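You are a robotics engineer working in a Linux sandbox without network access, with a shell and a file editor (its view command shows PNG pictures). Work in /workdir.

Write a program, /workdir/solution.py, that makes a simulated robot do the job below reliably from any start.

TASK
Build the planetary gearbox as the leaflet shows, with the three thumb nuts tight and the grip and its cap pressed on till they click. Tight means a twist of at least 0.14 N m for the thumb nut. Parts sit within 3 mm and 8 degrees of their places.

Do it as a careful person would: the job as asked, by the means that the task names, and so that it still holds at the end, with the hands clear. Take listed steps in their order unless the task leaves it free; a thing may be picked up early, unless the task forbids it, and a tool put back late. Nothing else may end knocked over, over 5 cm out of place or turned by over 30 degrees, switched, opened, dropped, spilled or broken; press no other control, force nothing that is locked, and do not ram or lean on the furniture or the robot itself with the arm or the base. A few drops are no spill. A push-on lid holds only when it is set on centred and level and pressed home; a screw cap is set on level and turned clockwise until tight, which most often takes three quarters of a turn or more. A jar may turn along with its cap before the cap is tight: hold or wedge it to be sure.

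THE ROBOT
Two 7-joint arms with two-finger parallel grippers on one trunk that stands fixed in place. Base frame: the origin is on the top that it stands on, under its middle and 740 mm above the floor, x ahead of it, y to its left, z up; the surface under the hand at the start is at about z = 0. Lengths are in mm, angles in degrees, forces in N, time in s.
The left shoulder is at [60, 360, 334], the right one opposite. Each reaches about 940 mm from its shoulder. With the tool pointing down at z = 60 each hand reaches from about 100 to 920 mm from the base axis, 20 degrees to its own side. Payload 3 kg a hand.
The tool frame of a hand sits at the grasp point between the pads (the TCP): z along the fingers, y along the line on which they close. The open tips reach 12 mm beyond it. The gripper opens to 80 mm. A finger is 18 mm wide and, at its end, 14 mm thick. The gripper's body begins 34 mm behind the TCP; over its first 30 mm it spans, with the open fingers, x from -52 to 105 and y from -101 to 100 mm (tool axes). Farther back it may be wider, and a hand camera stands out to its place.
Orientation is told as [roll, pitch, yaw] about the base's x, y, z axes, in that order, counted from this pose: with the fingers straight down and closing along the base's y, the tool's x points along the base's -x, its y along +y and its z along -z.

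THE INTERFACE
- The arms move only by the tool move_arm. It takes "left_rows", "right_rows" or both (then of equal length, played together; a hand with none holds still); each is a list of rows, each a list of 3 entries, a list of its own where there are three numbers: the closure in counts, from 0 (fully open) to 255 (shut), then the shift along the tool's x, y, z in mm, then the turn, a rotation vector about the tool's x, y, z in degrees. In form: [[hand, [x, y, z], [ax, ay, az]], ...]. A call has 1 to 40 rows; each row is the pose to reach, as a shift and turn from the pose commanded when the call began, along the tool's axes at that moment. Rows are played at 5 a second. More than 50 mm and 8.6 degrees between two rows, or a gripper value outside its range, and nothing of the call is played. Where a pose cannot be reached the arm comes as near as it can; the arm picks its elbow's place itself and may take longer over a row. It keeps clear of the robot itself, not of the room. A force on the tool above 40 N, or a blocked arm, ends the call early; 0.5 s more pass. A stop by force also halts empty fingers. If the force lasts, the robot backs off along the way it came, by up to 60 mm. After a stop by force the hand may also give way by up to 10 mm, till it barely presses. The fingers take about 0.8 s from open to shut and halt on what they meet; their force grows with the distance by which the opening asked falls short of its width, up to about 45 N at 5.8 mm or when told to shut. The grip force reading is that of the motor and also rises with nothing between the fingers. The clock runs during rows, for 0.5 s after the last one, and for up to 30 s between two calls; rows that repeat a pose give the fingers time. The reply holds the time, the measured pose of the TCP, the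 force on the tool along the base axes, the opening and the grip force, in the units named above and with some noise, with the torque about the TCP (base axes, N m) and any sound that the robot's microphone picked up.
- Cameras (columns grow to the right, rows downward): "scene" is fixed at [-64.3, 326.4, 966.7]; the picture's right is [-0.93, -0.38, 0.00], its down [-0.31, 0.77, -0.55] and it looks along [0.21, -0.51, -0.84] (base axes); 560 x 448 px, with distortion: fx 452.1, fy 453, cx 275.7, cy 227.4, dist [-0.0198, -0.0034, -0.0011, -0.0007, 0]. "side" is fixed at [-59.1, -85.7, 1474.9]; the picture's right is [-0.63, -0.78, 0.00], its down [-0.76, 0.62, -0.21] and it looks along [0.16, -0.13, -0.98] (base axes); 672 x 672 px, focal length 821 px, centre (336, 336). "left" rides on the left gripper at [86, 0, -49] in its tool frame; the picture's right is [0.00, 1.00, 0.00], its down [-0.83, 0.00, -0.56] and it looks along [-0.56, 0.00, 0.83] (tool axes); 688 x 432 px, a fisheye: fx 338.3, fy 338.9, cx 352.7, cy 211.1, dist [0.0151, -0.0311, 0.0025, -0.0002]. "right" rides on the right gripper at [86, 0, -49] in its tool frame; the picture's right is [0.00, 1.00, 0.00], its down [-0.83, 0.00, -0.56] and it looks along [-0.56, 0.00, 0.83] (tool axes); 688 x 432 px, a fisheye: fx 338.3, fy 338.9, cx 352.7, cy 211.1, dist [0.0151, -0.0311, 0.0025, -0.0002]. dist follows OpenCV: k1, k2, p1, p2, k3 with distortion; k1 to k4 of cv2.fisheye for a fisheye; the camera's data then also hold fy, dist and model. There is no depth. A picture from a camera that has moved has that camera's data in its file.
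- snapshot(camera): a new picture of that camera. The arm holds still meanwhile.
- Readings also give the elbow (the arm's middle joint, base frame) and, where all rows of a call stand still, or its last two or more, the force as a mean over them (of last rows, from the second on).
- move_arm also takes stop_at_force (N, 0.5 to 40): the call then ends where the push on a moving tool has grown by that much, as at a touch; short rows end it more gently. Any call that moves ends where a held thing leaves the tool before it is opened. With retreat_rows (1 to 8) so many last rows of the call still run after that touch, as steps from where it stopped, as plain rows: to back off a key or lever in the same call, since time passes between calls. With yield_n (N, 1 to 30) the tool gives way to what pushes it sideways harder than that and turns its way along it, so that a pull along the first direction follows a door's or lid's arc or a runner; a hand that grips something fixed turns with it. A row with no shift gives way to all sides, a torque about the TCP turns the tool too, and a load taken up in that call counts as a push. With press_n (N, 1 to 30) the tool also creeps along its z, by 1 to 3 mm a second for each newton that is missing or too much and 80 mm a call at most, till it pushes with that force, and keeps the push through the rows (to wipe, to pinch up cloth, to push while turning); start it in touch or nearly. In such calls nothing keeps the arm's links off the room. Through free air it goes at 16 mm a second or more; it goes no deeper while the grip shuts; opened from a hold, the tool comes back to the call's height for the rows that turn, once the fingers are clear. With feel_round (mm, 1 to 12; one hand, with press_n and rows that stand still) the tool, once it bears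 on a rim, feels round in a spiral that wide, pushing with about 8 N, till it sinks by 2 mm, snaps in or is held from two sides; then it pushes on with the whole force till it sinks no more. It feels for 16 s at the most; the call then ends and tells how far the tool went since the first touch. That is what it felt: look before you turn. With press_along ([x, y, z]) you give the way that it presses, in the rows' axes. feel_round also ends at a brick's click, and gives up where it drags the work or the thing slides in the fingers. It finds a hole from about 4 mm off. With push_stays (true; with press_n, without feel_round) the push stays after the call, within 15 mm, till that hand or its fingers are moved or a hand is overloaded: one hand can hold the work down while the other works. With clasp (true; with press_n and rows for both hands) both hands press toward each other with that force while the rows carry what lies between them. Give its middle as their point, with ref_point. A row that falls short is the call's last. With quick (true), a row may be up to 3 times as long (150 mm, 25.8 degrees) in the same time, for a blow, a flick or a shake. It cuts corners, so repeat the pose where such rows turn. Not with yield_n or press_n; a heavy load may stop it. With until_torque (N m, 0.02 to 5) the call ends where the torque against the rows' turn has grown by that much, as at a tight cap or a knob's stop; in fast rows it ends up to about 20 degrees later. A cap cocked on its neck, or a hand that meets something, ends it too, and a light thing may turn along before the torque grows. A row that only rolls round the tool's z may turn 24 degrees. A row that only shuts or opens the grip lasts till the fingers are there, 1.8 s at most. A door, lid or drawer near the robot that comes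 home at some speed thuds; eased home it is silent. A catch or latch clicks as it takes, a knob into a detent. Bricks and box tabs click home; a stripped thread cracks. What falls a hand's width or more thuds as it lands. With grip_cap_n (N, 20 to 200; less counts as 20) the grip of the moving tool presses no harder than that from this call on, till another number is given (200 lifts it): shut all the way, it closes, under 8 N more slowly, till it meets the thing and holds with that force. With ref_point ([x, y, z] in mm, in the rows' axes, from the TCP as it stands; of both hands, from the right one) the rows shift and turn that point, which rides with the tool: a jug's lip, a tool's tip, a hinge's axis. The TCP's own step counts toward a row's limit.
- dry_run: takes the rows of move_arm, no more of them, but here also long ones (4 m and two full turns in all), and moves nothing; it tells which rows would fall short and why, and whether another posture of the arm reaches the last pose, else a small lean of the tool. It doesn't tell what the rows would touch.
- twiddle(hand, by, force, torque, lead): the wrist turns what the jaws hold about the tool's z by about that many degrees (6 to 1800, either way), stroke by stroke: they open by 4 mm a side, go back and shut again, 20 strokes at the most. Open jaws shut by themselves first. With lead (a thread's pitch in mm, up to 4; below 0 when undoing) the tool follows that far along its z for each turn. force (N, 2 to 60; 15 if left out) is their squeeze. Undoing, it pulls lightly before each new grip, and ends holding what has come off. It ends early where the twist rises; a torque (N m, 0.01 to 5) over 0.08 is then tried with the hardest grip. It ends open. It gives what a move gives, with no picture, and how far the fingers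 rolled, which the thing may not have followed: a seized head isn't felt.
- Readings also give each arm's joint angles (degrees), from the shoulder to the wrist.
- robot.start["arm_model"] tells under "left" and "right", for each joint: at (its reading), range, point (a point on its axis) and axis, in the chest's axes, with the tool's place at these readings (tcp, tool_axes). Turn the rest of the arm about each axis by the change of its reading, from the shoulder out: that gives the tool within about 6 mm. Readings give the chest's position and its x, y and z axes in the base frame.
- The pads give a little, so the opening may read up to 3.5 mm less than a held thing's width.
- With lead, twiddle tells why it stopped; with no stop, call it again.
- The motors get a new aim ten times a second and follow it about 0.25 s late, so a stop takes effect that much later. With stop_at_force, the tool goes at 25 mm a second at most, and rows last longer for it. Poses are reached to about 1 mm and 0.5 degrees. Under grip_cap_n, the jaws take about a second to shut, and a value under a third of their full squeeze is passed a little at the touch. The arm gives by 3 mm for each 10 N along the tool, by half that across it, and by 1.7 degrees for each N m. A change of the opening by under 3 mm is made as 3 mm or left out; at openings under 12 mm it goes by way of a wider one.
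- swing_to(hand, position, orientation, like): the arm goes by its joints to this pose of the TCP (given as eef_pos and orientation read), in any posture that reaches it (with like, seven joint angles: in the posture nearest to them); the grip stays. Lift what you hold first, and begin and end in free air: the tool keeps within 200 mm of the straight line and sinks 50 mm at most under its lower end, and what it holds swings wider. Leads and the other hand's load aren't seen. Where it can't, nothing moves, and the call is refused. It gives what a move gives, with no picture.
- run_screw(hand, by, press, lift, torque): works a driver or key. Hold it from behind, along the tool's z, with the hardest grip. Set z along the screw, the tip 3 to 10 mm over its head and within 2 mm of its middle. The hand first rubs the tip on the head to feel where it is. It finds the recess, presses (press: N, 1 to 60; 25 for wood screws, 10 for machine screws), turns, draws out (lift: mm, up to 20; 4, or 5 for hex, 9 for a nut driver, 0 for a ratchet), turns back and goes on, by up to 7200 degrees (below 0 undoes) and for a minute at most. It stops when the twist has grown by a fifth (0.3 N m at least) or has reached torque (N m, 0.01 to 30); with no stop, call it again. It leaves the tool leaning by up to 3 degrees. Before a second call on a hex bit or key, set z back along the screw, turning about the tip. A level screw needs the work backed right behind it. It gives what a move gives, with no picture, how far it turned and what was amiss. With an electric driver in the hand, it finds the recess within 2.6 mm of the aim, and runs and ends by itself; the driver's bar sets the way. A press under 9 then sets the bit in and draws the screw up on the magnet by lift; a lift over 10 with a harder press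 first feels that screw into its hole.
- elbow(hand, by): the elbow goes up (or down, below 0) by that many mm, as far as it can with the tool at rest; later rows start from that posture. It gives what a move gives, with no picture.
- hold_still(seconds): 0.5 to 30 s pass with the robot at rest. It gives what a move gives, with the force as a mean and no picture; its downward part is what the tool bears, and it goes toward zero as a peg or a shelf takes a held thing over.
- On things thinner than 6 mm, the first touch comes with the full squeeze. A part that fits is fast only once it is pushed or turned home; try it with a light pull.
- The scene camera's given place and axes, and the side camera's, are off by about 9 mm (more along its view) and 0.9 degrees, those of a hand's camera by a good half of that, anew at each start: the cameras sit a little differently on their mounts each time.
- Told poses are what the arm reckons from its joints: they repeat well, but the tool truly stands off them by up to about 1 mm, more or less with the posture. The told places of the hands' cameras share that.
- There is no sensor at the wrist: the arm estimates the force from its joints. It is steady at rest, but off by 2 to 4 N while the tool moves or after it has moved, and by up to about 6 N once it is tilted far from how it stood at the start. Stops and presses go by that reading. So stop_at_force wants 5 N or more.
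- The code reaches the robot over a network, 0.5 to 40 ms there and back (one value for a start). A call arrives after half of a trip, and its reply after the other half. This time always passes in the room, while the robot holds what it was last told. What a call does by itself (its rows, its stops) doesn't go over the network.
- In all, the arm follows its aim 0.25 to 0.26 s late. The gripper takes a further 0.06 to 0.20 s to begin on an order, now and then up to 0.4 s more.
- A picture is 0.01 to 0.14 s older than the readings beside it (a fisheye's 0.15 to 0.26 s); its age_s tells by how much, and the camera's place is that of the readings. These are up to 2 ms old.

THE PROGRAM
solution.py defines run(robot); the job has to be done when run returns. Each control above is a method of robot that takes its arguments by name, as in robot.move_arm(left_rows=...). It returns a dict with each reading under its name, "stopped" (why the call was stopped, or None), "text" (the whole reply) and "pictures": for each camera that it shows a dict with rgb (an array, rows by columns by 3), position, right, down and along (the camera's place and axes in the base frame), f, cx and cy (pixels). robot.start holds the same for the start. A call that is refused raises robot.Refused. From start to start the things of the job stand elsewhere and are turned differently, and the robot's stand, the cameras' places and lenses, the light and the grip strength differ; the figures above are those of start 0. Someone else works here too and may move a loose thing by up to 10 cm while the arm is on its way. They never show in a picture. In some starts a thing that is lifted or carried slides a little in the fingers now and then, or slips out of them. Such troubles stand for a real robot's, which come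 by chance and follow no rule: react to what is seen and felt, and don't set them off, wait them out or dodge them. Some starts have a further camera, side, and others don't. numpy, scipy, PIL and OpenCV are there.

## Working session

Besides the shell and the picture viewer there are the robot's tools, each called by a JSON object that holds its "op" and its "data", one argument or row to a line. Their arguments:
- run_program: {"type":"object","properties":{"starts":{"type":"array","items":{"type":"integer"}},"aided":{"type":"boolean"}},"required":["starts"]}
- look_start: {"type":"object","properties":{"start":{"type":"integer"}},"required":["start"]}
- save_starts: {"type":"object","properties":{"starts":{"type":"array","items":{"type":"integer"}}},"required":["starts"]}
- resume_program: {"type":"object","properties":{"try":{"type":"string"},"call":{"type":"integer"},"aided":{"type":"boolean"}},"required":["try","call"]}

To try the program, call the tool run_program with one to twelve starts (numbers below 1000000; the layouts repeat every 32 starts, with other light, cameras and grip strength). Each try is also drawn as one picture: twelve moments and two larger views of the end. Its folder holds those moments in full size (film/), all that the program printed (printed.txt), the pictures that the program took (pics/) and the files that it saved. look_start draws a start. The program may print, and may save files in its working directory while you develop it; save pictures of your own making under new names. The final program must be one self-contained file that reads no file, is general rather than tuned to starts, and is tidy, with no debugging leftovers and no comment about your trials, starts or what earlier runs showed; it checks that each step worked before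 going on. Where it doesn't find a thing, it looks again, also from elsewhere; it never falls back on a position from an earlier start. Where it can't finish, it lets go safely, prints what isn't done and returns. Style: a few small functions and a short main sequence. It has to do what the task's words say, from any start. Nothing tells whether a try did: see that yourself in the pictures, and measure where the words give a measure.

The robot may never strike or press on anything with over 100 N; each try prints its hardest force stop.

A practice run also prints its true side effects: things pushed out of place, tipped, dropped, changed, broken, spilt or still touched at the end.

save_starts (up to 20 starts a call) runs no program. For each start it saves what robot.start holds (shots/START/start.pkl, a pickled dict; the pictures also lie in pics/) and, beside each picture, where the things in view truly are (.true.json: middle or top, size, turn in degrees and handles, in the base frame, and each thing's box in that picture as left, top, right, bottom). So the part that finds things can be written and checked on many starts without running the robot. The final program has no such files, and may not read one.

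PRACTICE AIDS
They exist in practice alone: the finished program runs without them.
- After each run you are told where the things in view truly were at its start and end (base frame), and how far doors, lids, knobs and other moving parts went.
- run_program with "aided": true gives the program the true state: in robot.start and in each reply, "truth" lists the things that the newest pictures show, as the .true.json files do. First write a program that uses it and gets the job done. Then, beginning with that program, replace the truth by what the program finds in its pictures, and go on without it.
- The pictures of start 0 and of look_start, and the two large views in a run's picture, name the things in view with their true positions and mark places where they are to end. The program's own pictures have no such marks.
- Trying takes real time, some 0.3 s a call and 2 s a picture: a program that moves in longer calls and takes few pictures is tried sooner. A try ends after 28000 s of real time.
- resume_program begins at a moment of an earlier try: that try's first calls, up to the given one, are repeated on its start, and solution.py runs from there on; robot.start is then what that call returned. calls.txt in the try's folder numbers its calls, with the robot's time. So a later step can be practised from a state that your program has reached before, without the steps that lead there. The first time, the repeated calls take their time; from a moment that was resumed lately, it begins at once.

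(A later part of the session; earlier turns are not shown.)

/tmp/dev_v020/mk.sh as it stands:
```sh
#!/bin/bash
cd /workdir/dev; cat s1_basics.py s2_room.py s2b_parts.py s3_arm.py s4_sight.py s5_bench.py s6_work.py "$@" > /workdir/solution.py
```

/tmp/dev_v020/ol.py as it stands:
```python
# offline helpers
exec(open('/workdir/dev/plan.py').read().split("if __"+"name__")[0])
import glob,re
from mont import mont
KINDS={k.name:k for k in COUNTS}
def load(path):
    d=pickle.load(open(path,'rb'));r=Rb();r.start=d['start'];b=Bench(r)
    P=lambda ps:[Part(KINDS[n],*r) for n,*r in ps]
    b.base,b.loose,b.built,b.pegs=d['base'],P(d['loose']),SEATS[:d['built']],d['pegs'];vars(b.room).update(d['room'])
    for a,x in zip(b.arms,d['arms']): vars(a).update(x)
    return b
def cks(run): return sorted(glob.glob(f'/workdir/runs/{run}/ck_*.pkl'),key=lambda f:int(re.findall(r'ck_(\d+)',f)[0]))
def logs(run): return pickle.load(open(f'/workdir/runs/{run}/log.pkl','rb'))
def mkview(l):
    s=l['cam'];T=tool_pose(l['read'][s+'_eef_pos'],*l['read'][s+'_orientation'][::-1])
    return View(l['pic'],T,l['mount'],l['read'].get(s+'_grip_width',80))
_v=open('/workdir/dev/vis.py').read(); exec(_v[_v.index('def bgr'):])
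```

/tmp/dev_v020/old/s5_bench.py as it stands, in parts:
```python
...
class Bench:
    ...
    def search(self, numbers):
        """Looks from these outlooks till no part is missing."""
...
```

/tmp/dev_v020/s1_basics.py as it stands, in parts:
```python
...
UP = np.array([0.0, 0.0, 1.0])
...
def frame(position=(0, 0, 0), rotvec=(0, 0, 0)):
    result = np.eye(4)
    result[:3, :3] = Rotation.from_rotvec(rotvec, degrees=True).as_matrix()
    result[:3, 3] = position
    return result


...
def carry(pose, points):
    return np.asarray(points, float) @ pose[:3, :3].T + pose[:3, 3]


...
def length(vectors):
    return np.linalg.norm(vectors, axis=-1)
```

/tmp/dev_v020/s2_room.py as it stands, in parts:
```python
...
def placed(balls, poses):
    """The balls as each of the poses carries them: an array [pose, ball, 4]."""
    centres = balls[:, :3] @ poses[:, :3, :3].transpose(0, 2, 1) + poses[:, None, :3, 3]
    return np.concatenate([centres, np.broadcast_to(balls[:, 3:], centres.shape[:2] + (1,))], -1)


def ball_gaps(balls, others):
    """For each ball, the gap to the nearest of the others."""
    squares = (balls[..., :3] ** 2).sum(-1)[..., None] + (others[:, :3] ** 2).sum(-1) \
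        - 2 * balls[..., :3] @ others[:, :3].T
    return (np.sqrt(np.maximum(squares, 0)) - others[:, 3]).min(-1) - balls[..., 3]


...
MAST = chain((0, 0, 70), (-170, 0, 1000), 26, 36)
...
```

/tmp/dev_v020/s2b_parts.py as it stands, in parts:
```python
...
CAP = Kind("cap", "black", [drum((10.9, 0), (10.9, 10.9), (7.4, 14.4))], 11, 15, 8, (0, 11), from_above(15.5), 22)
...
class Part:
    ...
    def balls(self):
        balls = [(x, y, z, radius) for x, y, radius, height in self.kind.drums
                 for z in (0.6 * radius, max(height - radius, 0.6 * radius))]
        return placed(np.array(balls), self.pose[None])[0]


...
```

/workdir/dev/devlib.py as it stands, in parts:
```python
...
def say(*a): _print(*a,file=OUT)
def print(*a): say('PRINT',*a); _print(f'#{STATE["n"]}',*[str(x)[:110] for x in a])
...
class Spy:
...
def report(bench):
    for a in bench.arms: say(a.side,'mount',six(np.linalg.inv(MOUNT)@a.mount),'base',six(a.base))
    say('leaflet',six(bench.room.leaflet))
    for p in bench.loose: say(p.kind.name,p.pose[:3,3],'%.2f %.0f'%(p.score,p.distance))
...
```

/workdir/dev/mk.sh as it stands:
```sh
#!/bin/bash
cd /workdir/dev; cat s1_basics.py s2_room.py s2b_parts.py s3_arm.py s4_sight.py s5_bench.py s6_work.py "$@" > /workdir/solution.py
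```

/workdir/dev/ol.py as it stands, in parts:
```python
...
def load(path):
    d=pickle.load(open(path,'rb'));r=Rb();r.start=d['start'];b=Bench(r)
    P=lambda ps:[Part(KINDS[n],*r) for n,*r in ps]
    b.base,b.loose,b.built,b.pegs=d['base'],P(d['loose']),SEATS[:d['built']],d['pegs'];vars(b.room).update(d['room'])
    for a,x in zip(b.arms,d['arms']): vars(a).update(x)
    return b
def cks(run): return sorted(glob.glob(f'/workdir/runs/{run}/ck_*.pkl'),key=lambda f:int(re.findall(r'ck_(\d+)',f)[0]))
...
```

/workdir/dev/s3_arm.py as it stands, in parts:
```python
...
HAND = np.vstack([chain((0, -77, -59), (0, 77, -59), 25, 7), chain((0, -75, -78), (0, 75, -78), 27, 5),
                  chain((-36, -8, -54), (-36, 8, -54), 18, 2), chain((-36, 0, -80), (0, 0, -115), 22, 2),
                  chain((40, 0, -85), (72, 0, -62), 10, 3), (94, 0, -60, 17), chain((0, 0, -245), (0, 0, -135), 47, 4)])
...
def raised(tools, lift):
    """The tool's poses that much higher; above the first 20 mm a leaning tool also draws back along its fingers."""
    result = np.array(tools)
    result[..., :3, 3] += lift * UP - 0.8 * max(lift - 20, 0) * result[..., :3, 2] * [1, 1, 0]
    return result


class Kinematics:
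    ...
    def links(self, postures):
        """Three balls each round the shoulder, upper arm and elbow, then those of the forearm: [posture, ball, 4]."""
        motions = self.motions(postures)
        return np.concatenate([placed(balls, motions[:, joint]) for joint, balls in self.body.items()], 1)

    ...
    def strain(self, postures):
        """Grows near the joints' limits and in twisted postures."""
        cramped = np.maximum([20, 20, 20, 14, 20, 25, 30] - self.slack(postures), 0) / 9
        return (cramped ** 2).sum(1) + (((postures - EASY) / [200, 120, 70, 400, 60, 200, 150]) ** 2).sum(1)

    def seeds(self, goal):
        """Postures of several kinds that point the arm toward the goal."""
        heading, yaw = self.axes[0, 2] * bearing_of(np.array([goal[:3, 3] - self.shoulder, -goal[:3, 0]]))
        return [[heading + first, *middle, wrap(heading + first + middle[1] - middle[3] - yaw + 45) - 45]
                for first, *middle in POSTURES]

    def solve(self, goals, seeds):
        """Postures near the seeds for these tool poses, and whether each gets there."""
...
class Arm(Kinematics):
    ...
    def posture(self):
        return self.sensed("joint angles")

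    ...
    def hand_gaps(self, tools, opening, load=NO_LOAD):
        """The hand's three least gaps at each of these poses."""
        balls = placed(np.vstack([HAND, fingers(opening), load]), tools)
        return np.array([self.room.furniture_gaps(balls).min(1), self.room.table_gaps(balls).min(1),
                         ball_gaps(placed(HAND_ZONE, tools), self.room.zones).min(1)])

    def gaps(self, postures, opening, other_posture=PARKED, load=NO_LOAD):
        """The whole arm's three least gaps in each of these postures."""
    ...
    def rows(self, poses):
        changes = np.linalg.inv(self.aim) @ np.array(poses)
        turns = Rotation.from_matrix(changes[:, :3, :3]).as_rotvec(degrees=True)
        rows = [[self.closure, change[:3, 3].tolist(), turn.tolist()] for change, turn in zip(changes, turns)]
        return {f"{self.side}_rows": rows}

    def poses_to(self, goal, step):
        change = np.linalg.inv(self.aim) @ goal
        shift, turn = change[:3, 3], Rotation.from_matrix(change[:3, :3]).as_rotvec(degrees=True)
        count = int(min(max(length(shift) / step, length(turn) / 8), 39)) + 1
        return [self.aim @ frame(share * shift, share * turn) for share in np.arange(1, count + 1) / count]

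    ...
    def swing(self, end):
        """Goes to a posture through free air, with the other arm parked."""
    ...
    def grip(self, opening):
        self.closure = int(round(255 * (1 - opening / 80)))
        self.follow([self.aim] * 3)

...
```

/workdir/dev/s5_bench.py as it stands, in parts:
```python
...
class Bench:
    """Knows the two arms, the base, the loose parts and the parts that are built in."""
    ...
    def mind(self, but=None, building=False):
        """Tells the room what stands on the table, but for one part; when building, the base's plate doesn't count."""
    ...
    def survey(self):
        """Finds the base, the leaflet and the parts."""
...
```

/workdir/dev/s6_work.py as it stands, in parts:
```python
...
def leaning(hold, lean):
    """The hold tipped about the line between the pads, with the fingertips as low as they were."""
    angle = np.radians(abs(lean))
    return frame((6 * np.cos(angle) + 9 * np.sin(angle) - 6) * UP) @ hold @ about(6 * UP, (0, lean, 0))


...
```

```bash
cd /workdir/dev; tail -3 ../runs/023_start159/out.txt | cut -c1-200; python3 - <<'E'
import pickle,re,collections
P=pickle.load(open('/workdir/runs/023_start159/probe.pkl','rb'))
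def code(t):
    if 'fall short' not in t: return 'OK'
    if 'another posture' in t: return 'AP'
    m=re.search(r'turned by ([^)]*)',t)
    return 't' if m else '-'
print(collections.Counter(re.sub(r'[-\d.]+','N',p['txt']) for p in P).most_common(8))
for c in sorted({(p['c'],p['side']) for p in P}):
    print(c)
    Q=[p for p in P if (p['c'],p['side'])==c];D=sorted({p['dyaw'] for p in Q});print(' '*9,*['%6d'%d for d in D])
    for lean in (-33,-27,42,48,54):
        for y in (-28,-14,0,14,28):
            r={p['dyaw']:'%s%d'%(code(p['txt']),p['gaps'][2]) if 1 else '' for p in Q if p['lean']==lean and p['y']==y}
            if any(v[0] in 'OA' for v in r.values()): print('%4d %4d'%(lean,y),*['%6s'%r.get(d,'').replace('--','.-').replace('-','.',0) for d in D])
E
```

```text
#12 l swing run t18.6 [421.7, 360.5, 657.1] [0.1, 0.0, 0.0] F [-2.3, 0.6, -0.6] Mz 0.05 w 79.9 
#13 r swing run t21.1 [330.1, -99.6, 250.5] [-0.1, 0.0, 29.9] F [0.6, -1.2, -1.3] Mz 0.08 w 79.9 
(172, -368) right 464 158.52366375923157
[("right hand would fall short: row N (row N: the arm would meet the robot's body; short by N mm and N degrees; no clear posture reaches the last pose from here; it does with the tool turned by [N, N, N] degrees about the base axes)", 243), ("left hand would fall short: row N (row N: the arm would meet the robot's body; short by N mm and N degrees; no clear posture reaches the last pose from here; it does with the tool turned by [N, N, N] degrees about the base axes)", 87), ('right hand would fall short: row N (row N: joint N, N at its end (N is at the shoulder); short by N mm and N degrees; no clear posture reaches the last pose from here; it does with the tool turned by [N, N, N] degrees about the base axes)', 51), ('every row is in reach', 22), ('right hand would fall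 short: row N (row N: joint N at its end (N is at the shoulder); short by N mm and N degrees; no clear posture reaches the last pose from here; it does with the tool turned by [N, N, N] degrees about the base axes)', 17), ("right hand would fall short: row N (row N: the arm would meet the robot's body; short by N mm and N degrees; another posture of the arm reaches the last pose)", 13), ("right hand would fall short: row N (row N: the arm would meet the robot's body; short by N mm and N degrees; no clear posture reaches the last pose from here)", 9), ("left hand would fall short: row N (row N: the arm would meet the robot's body; short by N mm and N degrees; no clear posture reaches the last pose from here)", 8)]
((17.5, -256), 'left')
             -53    -46    -39    -32    -25    -18    -11     -4      3
  48   28   t-14    t-8   AP-2     t2   AP-1    AP0     t0              
  54  -28          t-12    t-8    t-5    t-2    t-3                 AP-7
  54   14           t-8    t-1    AP3   t-11           t-9              
  54   28   t-10    t-4    AP0    t-7          t-15   AP-2              
((17.5, -256), 'right')
             -53    -46    -39    -32    -25    -18    -11     -4      3
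  48   28   t-14    t-8   AP-2    AP2   AP-1     t0     t0              
  54  -28          t-12    t-8    t-5    t-2    t-3                 AP-7
  54   14           t-8    t-1    AP3   t-11           t-9              
  54   28   t-10    t-4    AP0   AP-7          t-15   AP-2              
((172, -368), 'right')
             -60    -53    -46    -39    -32    -25    -18    -11     -4      3     10     17     24     31     38     45     52
 -33  -28                 t-15   t-10   AP-5    AP0     t1    t-1    t-3    t-5    t-8   t-12                                   
 -33   28                                      t-12    t-8    t-6    t-3    t-1     t0    AP0   AP-4    t-9   t-15              
  48  -28                                      t-14   t-11    t-8    t-5    t-1     t1     t5    OK6    OK1   OK-4   t-10       
  48   28          t-10    t-5    OK0    OK5     t5     t1    t-1    t-4    t-8   t-11   t-14                                   
  54  -28                 t-12    t-9    t-6    t-3     t0     t2    AP5    OK8   OK11   OK14   OK10    OK5    AP0    t-6   t-12
  54  -14                  t-5    t-4    t-2    t-1     t0     t1     t3     t4    OK6    OK7    OK9    OK3    t-2    t-9       
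  54   14          t-10    t-3    AP3    AP9    OK7    OK6     t4     t3     t1     t0    t-1    t-2    t-3    t-5   t-12       
  54   28   t-13    t-6   AP-1    OK4    OK9   OK14   OK11    OK8    OK5     t2     t0    t-3    t-6    t-9   t-11   t-14       
```

```bash
cd /workdir/dev
cat > t30.py <<'E'
exec(open('/workdir/dev/ol.py').read())
b=load(cks('021_start159')[-1]);b.mind(but=b.loose[0])
P=pickle.load(open('/workdir/runs/023_start159/probe.pkl','rb'))
for p in P:
    if 'another' in p['txt'] and p['c'][0]<100 and (p['lean'],p['y'],p['dyaw']) in ((48,28,-32),(54,14,-32),(54,-28,3),(54,28,-11)):
        a=b.arms[p['side']=='left'];g=p['g'];S=np.array(a.seeds(g));Q,ok=a.solve(np.array([g]*len(S)),S)
        print(p['side'],p['lean'],p['y'],p['dyaw'],g[:3,3],'wrist',carry(g,(0,0,-210)),a.hand_gaps(g[None],80)[:,0])
        for q in Q[ok]:
            Lk=a.links(q[None]);H=placed(HAND,g[None]);balls=np.concatenate([Lk,H],1)
            own=length(balls[:, 14:, None, :3] - Lk[:, None, :6, :3]) - balls[:, 14:, None, 3] - Lk[:, None, :6, 3]
            print('   ',q.round().astype(int),'gaps',a.gaps(q[None],80)[:,0].round(),'mast',ball_gaps(Lk[0,6:],MAST).round().astype(int),'own %.0f'%own.min(),'strain %.0f'%a.strain(q[None])[0])
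E
python3 t30.py
```

```text
right 48 28 -32 [  -9.3 -246.7   18.2] wrist [ 17.8 -93.1 158.7] [367.4   6.7   2.3]
    [107  17  -1 169  28  43  -4] gaps [367.   7.   2.] mast [160 142 135  62  62  63  52  57  63  69  79] own 133 strain 1
    [126  18 -17 168  37  46 -10] gaps [367.   7.   2.] mast [142 136 143  56  58  60  54  57  61  65  76] own 128 strain 2
    [ 73  19  25 170  11  39   9] gaps [367.   7.   2.] mast [205 170 143  95  89  84  62  65  70  77  86] own 101 strain 1
    [153  24 -37 166  48  54 -18] gaps [367.   7.   2.] mast [131 147 174  72  70  68  67  64  61  59  70] own 112 strain 3
    [ 48  25  40 170 -10  39  24] gaps [367.   7.   2.] mast [262 219 179 150 134 120  88  84  84  89  93] own 60 strain 2
    [149  23 -35 167  47  52 -17] gaps [367.   7.   2.] mast [131 144 168  68  67  66  64  62  61  60  71] own 113 strain 2
    [ 35  31  46 169 -26  42  34] gaps [367.   7.   2.] mast [306 262 218 194 172 151 114 103  97  97  97] own 43 strain 2
right 54 14 -32 [   4.6 -248.8   17.8] wrist [ 34.1 -81.5 141.3] [352.1   7.4   3.7]
    [102  20  -2 165  23  49  -4] gaps [352.   7.   4.] mast [155 129 114  54  53  53  34  37  42  48  65] own 151 strain 1
    [122  22 -17 165  32  52 -10] gaps [352.   7.   4.] mast [130 117 118  38  40  43  33  36  39  43  60] own 144 strain 1
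    [ 71  22  21 166   6  46   9] gaps [352.   7.   4.] mast [209 169 134 101  92  84  50  49  51  57  74] own 117 strain 1
    [151  29 -39 163  46  61 -21] gaps [352.   7.   4.] mast [111 129 158  54  51  49  48  44  41  37  51] own 128 strain 2
    [ 46  29  38 166 -14  47  23] gaps [352.   7.   4.] mast [274 229 185 165 147 129  85  75  69  69  84] own 79 strain 1
    [152  30 -40 163  47  61 -22] gaps [352.   7.   4.] mast [112 130 160  56  52  50  49  45  41  36  51] own 128 strain 2
    [ 33  35  44 165 -26  50  33] gaps [352.   7.   4.] mast [319 274 229 211 186 161 113  97  84  78  89] own 64 strain 1
right 54 28 -11 [ -10.9 -256.6   17.8] wrist [-43.3 -89.8 141.3] [382.2  -3.1  -2.9]
    [115  21  -1 164  14  49  -2] gaps [382.  -3.  -3.] mast [126 121 130  41  44  46  77  85  94 103  68] own 157 strain 1
    [136  22 -17 164  25  52 -10] gaps [382.  -3.  -3.] mast [117 129 154  57  58  59  92  97 101 106  71] own 149 strain 1
    [ 87  22  20 165  -1  48   9] gaps [382.  -3.  -3.] mast [158 132 118  50  47  46  64  74  86  98  64] own 119 strain 1
    [159  27 -34 163  36  57 -19] gaps [382.  -3.  -3.] mast [129 160 199  97  92  87 116 114 111 109  74] own 136 strain 4
    [ 62  28  37 164 -18  50  22] gaps [382.  -3.  -3.] mast [209 171 138  93  79  67  66  70  80  92  59] own 84 strain 1
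    [150  25 -28 163  32  55 -15] gaps [382.  -3.  -3.] mast [120 144 178  78  76  74 106 106 107 108  73] own 140 strain 2
    [ 50  34  44 163 -29  53  31] gaps [382.  -3.  -3.] mast [248 207 168 130 109  89  76  74  79  89  56] own 71 strain 1
right 54 -28 3 [  40.8 -239.8   17.8] wrist [-31.  -85.8 141.3] [351.3  -7.2  -7.2]
    [106  21   1 165 -10  49   1] gaps [351.  -7.  -7.] mast [143 124 118  43  43  44  74  82  90  99  59] own 132 strain 1
    [132  22 -20 165   5  48 -10] gaps [351.  -7.  -7.] mast [120 123 140  46  48  50  89  93  99 104  65] own 141 strain 1
    [ 83  22  18 164 -21  51  10] gaps [351.  -7.  -7.] mast [174 142 119  64  58  53  71  77  85  95  55] own 102 strain 1
    [157  28 -36 164  21  51 -22] gaps [351.  -7.  -7.] mast [123 151 187  85  81  77 113 111 110 108  70] own 126 strain 3
    [ 58  28  36 163 -35  57  21] gaps [351.  -7.  -7.] mast [227 187 149 113  96  81  78  77  81  89  50] own 75 strain 1
    [156  28 -36 164  21  51 -22] gaps [351.  -7.  -7.] mast [122 150 185  83  79  76 112 111 110 108  70] own 126 strain 3
    [ 38  40  50 161 -49  67  32] gaps [351.  -7.  -7.] mast [295 254 214 179 151 123 102  89  82  83  45] own 61 strain 1
left 54 14 -32 [   4.6 -248.8   17.8] wrist [ 34.1 -81.5 141.3] [352.1   7.4   3.7]
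left 54 28 -11 [ -10.9 -256.6   17.8] wrist [-43.3 -89.8 141.3] [382.2  -3.1  -2.9]
    [  93   40    5  116 -149   33  -18] gaps [378.  -3.  -3.] mast [ 38  69 110  15   7   7  28  48  71  94  60] own 336 strain 7
left 54 -28 3 [  40.8 -239.8   17.8] wrist [-31.  -85.8 141.3] [351.3  -7.2  -7.2]
    [ 105   39  -10  119 -136   32  -14] gaps [351.  -7. -13.] mast [ 32  53  89 -12 -13  -9  28  49  71  93  54] own 338 strain 6
```

```bash
cd /workdir/dev; cat > e16.py <<'E'
def run(robot):
    b=Bench(Spy(robot));b.survey();report(b);a=b.arms[0];a.grip(80);cap=[p for p in b.loose if p.kind is CAP][0];b.mind(but=cap)
    for lean,y,dyaw in ((48,28,-32),(54,14,-32),(51,22,-34),(51,28,-30)):
        g=frame((17.5,-256,0),(112+dyaw)*UP)@leaning(CAP.holds[0],lean)@frame((0,y,0))
        S=np.array(a.seeds(g));Q,ok=a.solve(np.array([g]*len(S)),S);Q=Q[ok];Q=Q[np.argsort(Q[:,0])]
        A,ok=a.solve(raised(np.array([g]*len(Q)),70),Q)
        for q,h in zip(Q[ok],A[ok]):
            try: a.swing(h);t=robot.dry_run(**a.rows(a.poses_to(g,8)))['text']
            except Trouble as e: t='T '+str(e)
            say('RES',lean,y,dyaw,q.round().astype(int),a.posture.round().astype(int),a.gaps(q[None],80)[:,0].round(),t[:260].replace('right hand would fall short:',''))
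E
./mk.sh devlib.py e16.py
```

```text
(no output)
```

{"op": "run_program", "data": {
  "starts": [159],
  "aided": true
}}

```text
start 159: the program ran to its end; ended at 195 s after 186 calls; force stops 0; side effects: none; picture: runs/024_start159/film.png
truly, at the start (base frame, mm): skate bearing middle [219.0, -217.0, 19.0], turned -92.0 degrees; skate bearing middle [218.0, -253.0, 19.0], turned -92.0 degrees; skate bearing middle [217.0, -289.0, 19.0], turned -92.0 degrees; skate bearing middle [215.0, -325.0, 19.0], turned -92.0 degrees; sun gear middle [314.0, -159.0, 23.0], turned -161.0 degrees; planet gear middle [117.0, -107.0, 12.0], turned -107.0 degrees; planet gear middle [300.0, -254.0, 12.0], turned 117.0 degrees; planet gear middle [275.0, -436.0, 12.0], turned -38.0 degrees; ring gear middle [252.0, 179.0, 8.0], turned 71.0 degrees; three-armed bridge middle [311.0, 439.0, 13.0], turned -7.0 degrees; thumb nut middle [276.0, 313.0, 7.0], turned 51.0 degrees; thumb nut middle [119.0, 239.0, 7.0], turned 123.0 degrees; thumb nut middle [453.0, 235.0, 7.0], turned -100.0 degrees; hand grip middle [433.0, -39.0, 18.0], turned 89.0 degrees; centre cap middle [18.0, -256.0, 8.0], turned 120.0 degrees; printed pot middle [610.0, -470.0, 35.0], turned -90.0 degrees
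truly, at the end (base frame, mm): skate bearing middle [219.0, -217.0, 19.0], turned -92.0 degrees; skate bearing middle [218.0, -253.0, 19.0], turned -92.0 degrees; skate bearing middle [217.0, -289.0, 19.0], turned -92.0 degrees; skate bearing middle [215.0, -325.0, 19.0], turned -92.0 degrees; sun gear middle [314.0, -159.0, 23.0], turned -161.0 degrees; planet gear middle [117.0, -107.0, 12.0], turned -107.0 degrees; planet gear middle [300.0, -254.0, 12.0], turned 117.0 degrees; planet gear middle [275.0, -436.0, 12.0], turned -38.0 degrees; ring gear middle [252.0, 179.0, 8.0], turned 71.0 degrees; three-armed bridge middle [311.0, 439.0, 13.0], turned -7.0 degrees; thumb nut middle [276.0, 313.0, 7.0], turned 51.0 degrees; thumb nut middle [119.0, 239.0, 7.0], turned 123.0 degrees; thumb nut middle [453.0, 235.0, 7.0], turned -100.0 degrees; hand grip middle [433.0, -39.0, 18.0], turned 89.0 degrees; centre cap middle [18.0, -256.0, 8.0], turned 120.0 degrees; bearing holder middle [217.0, -271.0, 10.0], turned -92.0 degrees
```

```bash
cd /workdir/runs; grep RES 024_start159/out.txt | sed "s/the arm would meet the robot's body/BODY/; s/of the arm reaches the last pose//; s/reaches the last pose from here.*//" | cut -c1-230
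```

```text
RES 48 28 -32 [ 35  31  46 169 -26  42  34] [  3  17  87 169  -5  57  22] [367.   7.   2.]  row 7, 8, 9, 10 (row 7: BODY; short by 8.0 mm and 0.0 degrees; another posture )
RES 48 28 -32 [ 48  25  40 170 -10  39  24] [ 23  -2  78 169  19  60   3] [367.   7.   2.]  row 7, 8, 9, 10 (row 7: BODY; short by 8.0 mm and 0.0 degrees; another posture )
RES 48 28 -32 [ 73  19  25 170  11  39   9] [ 44  -1  56 169  18  60   4] [367.   7.   2.]  row 7, 8, 9, 10 (row 7: BODY; short by 7.0 mm and 0.0 degrees; another posture )
RES 48 28 -32 [107  17  -1 169  28  43  -4] [ 72   0  28 169  18  59   4] [367.   7.   2.]  row 7, 8, 9, 10 (row 7: BODY; short by 8.0 mm and 0.0 degrees; another posture )
RES 48 28 -32 [126  18 -17 168  37  46 -10] [ 72  -1  28 169  18  59   4] [367.   7.   2.]  row 7, 8, 9, 10 (row 7: BODY; short by 8.0 mm and 0.0 degrees; another posture )
RES 48 28 -32 [149  23 -35 167  47  52 -17] [114  -1 -15 169  17  59   4] [367.   7.   2.]  row 7, 8, 9, 10 (row 7: BODY; short by 8.0 mm and 0.0 degrees; another posture )
RES 48 28 -32 [153  24 -37 166  48  54 -18] [144  -1 -44 169  16  59   5] [367.   7.   2.]  row 7, 8, 9, 10 (row 7: BODY; short by 7.0 mm and 0.0 degrees; another posture )
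RES 54 14 -32 [ 33  35  44 165 -26  50  33] [144  -1 -44 169  16  59   5] [352.   7.   4.] T the right arm can't take that way
RES 54 14 -32 [ 46  29  38 166 -14  47  23] [ 33   9  59 165   5  63  11] [352.   7.   4.]  row 6, 7, 8, 9, 10 (row 6: BODY; short by 9.0 mm and 0.0 degrees; another posture )
RES 54 14 -32 [ 71  22  21 166   6  46   9] [ 65   5  29 165  11  64   6] [352.   7.   4.]  row 6, 7, 8, 9, 10 (row 6: BODY; short by 9.0 mm and 0.0 degrees; another posture )
RES 54 14 -32 [102  20  -2 165  23  49  -4] [ 98   4  -3 165  14  64   3] [352.   7.   4.]  row 6, 7, 8, 9, 10 (row 6: BODY; short by 9.0 mm and 0.0 degrees; another posture )
RES 54 14 -32 [122  22 -17 165  32  52 -10] [126   5 -29 165  17  65   1] [352.   7.   4.]  row 6, 7, 8, 9, 10 (row 6: BODY; short by 9.0 mm and 0.0 degrees; another posture )
RES 54 14 -32 [151  29 -39 163  46  61 -21] [153   8 -54 165  21  66  -3] [352.   7.   4.]  row 6, 7, 8, 9, 10 (row 6: BODY; short by 9.0 mm and 0.0 degrees; another posture )
RES 54 14 -32 [152  30 -40 163  47  61 -22] [153   8 -54 165  21  66  -3] [352.   7.   4.]  row 6, 7, 8, 9, 10 (row 6: BODY; short by 9.0 mm and 0.0 degrees; another posture )
RES 51 22 -34 [ 33  33  45 167 -25  45  33] [ 82  11   7 162   5  71  12] [359.   8.   3.] T the right arm can't take that way
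RES 51 22 -34 [ 46  27  39 168 -11  43  23] [ 29   4  66 167  12  61   8] [359.   8.   3.]  row 6, 7, 8, 9, 10 (row 6: BODY; short by 7.0 mm and 0.0 degrees; another posture )
RES 51 22 -34 [ 71  20  23 168  10  42   9] [ 63   2  33 167  15  61   5] [359.   8.   3.]  row 6, 7, 8, 9, 10 (row 6: BODY; short by 7.0 mm and 0.0 degrees; another posture )
RES 51 22 -34 [104  19  -1 167  27  46  -4] [ 81   2  16 167  16  62   4] [359.   8.   3.]  row 6, 7, 8, 9, 10 (row 6: BODY; short by 7.0 mm and 0.0 degrees; another posture )
RES 51 22 -34 [123  20 -17 166  35  49 -10] [123   2 -26 167  18  62   3] [359.   8.   3.]  row 6, 7, 8, 9, 10 (row 6: BODY; short by 7.0 mm and 0.0 degrees; another posture )
RES 51 22 -34 [144  24 -33 165  45  55 -17] [141   2 -44 167  18  62   2] [359.   8.   3.]  row 6, 7, 8, 9, 10 (row 6: BODY; short by 7.0 mm and 0.0 degrees; another posture )
RES 51 22 -34 [151  26 -38 165  48  58 -20] [153   3 -55 167  19  62   1] [359.   8.   3.]  row 6, 7, 8, 9, 10 (row 6: BODY; short by 7.0 mm and 0.0 degrees; another posture )
RES 51 28 -30 [ 37  33  45 167 -24  46  33] [ 87   8   7 164   8  63  10] [367.   8.  -4.] T the right arm can't take that way
RES 51 28 -30 [ 49  27  39 167 -12  43  24] [ 88   3  11 166  15  62   4] [367.   8.  -4.]  row 1, 2, 3, 4, 5, 6, 7, 8, 9, 10 (row 1: BODY; short by 8.0 mm and 0.0 degrees; another posture )
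RES 51 28 -30 [ 75  21  23 168   9  43   9] [ 76   3  24 166  14  62   5] [367.   8.  -4.]  row 1, 2, 3, 4, 5, 6, 7, 8, 9, 10 (row 1: BODY; short by 6.0 mm and 0.0 degrees; another posture )
RES 51 28 -30 [107  19  -1 167  26  46  -3] [ 76   3  24 166  14  62   6] [367.   8.  -4.]  row 1, 2, 3, 4, 5, 6, 7, 8, 9, 10 (row 1: BODY; short by 6.0 mm and 0.0 degrees; another posture )
RES 51 28 -30 [126  20 -17 166  34  50 -10] [ 76   3  24 166  14  62   5] [367.   8.  -4.]  row 1, 2, 3, 4, 5, 6, 7, 8, 9, 10 (row 1: BODY; short by 6.0 mm and 0.0 degrees; another posture )
RES 51 28 -30 [153  26 -37 164  47  57 -19] [ 76   3  24 166  14  62   5] [367.   8.  -4.] T the right arm can't take that way
RES 51 28 -30 [162  30 -44 164  51  61 -22] [ 76   3  24 166  14  62   5] [367.   8.  -4.] T the right arm can't take that way
```

```bash
cd /workdir; ls dev; cat dev/mk.sh; wc -l dev/s*.py
```

```text
ba.py
cal23_left.pkl
cal23_right.pkl
cam.py
devlib.py
e1.py
e10.py
e11.py
e12.py
e13.py
e14.py
e15.py
e16.py
e2.py
e3.py
e4.py
e5.py
e6.py
e7.py
e8.py
e9.py
lay.py
layouts.pkl
lib0.py
mk.sh
mont.py
off.py
ol.py
old
ovl.py
plan.py
plan.txt
plan1.txt
plan2.txt
prof.py
s1_basics.py
s2_room.py
s2b_parts.py
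s3_arm.py
s4_sight.py
s5_bench.py
s6_work.py
sh.py
shapefit.py
t1.py
t10.py
t11.py
t12.py
t13.py
t14.py
t15.py
t16.py
t17.py
t18.py
t19.py
t2.py
t20.py
t21.py
t22.py
t23.py
t24.py
t25.py
t26.py
t27.py
t28.py
t29.py
t3.py
t30.py
t4.py
t5.py
t6.py
t7.py
t8.py
t9.py
vis.py
#!/bin/bash
cd /workdir/dev; cat s1_basics.py s2_room.py s2b_parts.py s3_arm.py s4_sight.py s5_bench.py s6_work.py "$@" > /workdir/solution.py
   78 dev/s1_basics.py
   73 dev/s2_room.py
  130 dev/s2b_parts.py
  322 dev/s3_arm.py
  269 dev/s4_sight.py
  226 dev/s5_bench.py
  346 dev/s6_work.py
   15 dev/sh.py
   40 dev/shapefit.py
 1499 total
```

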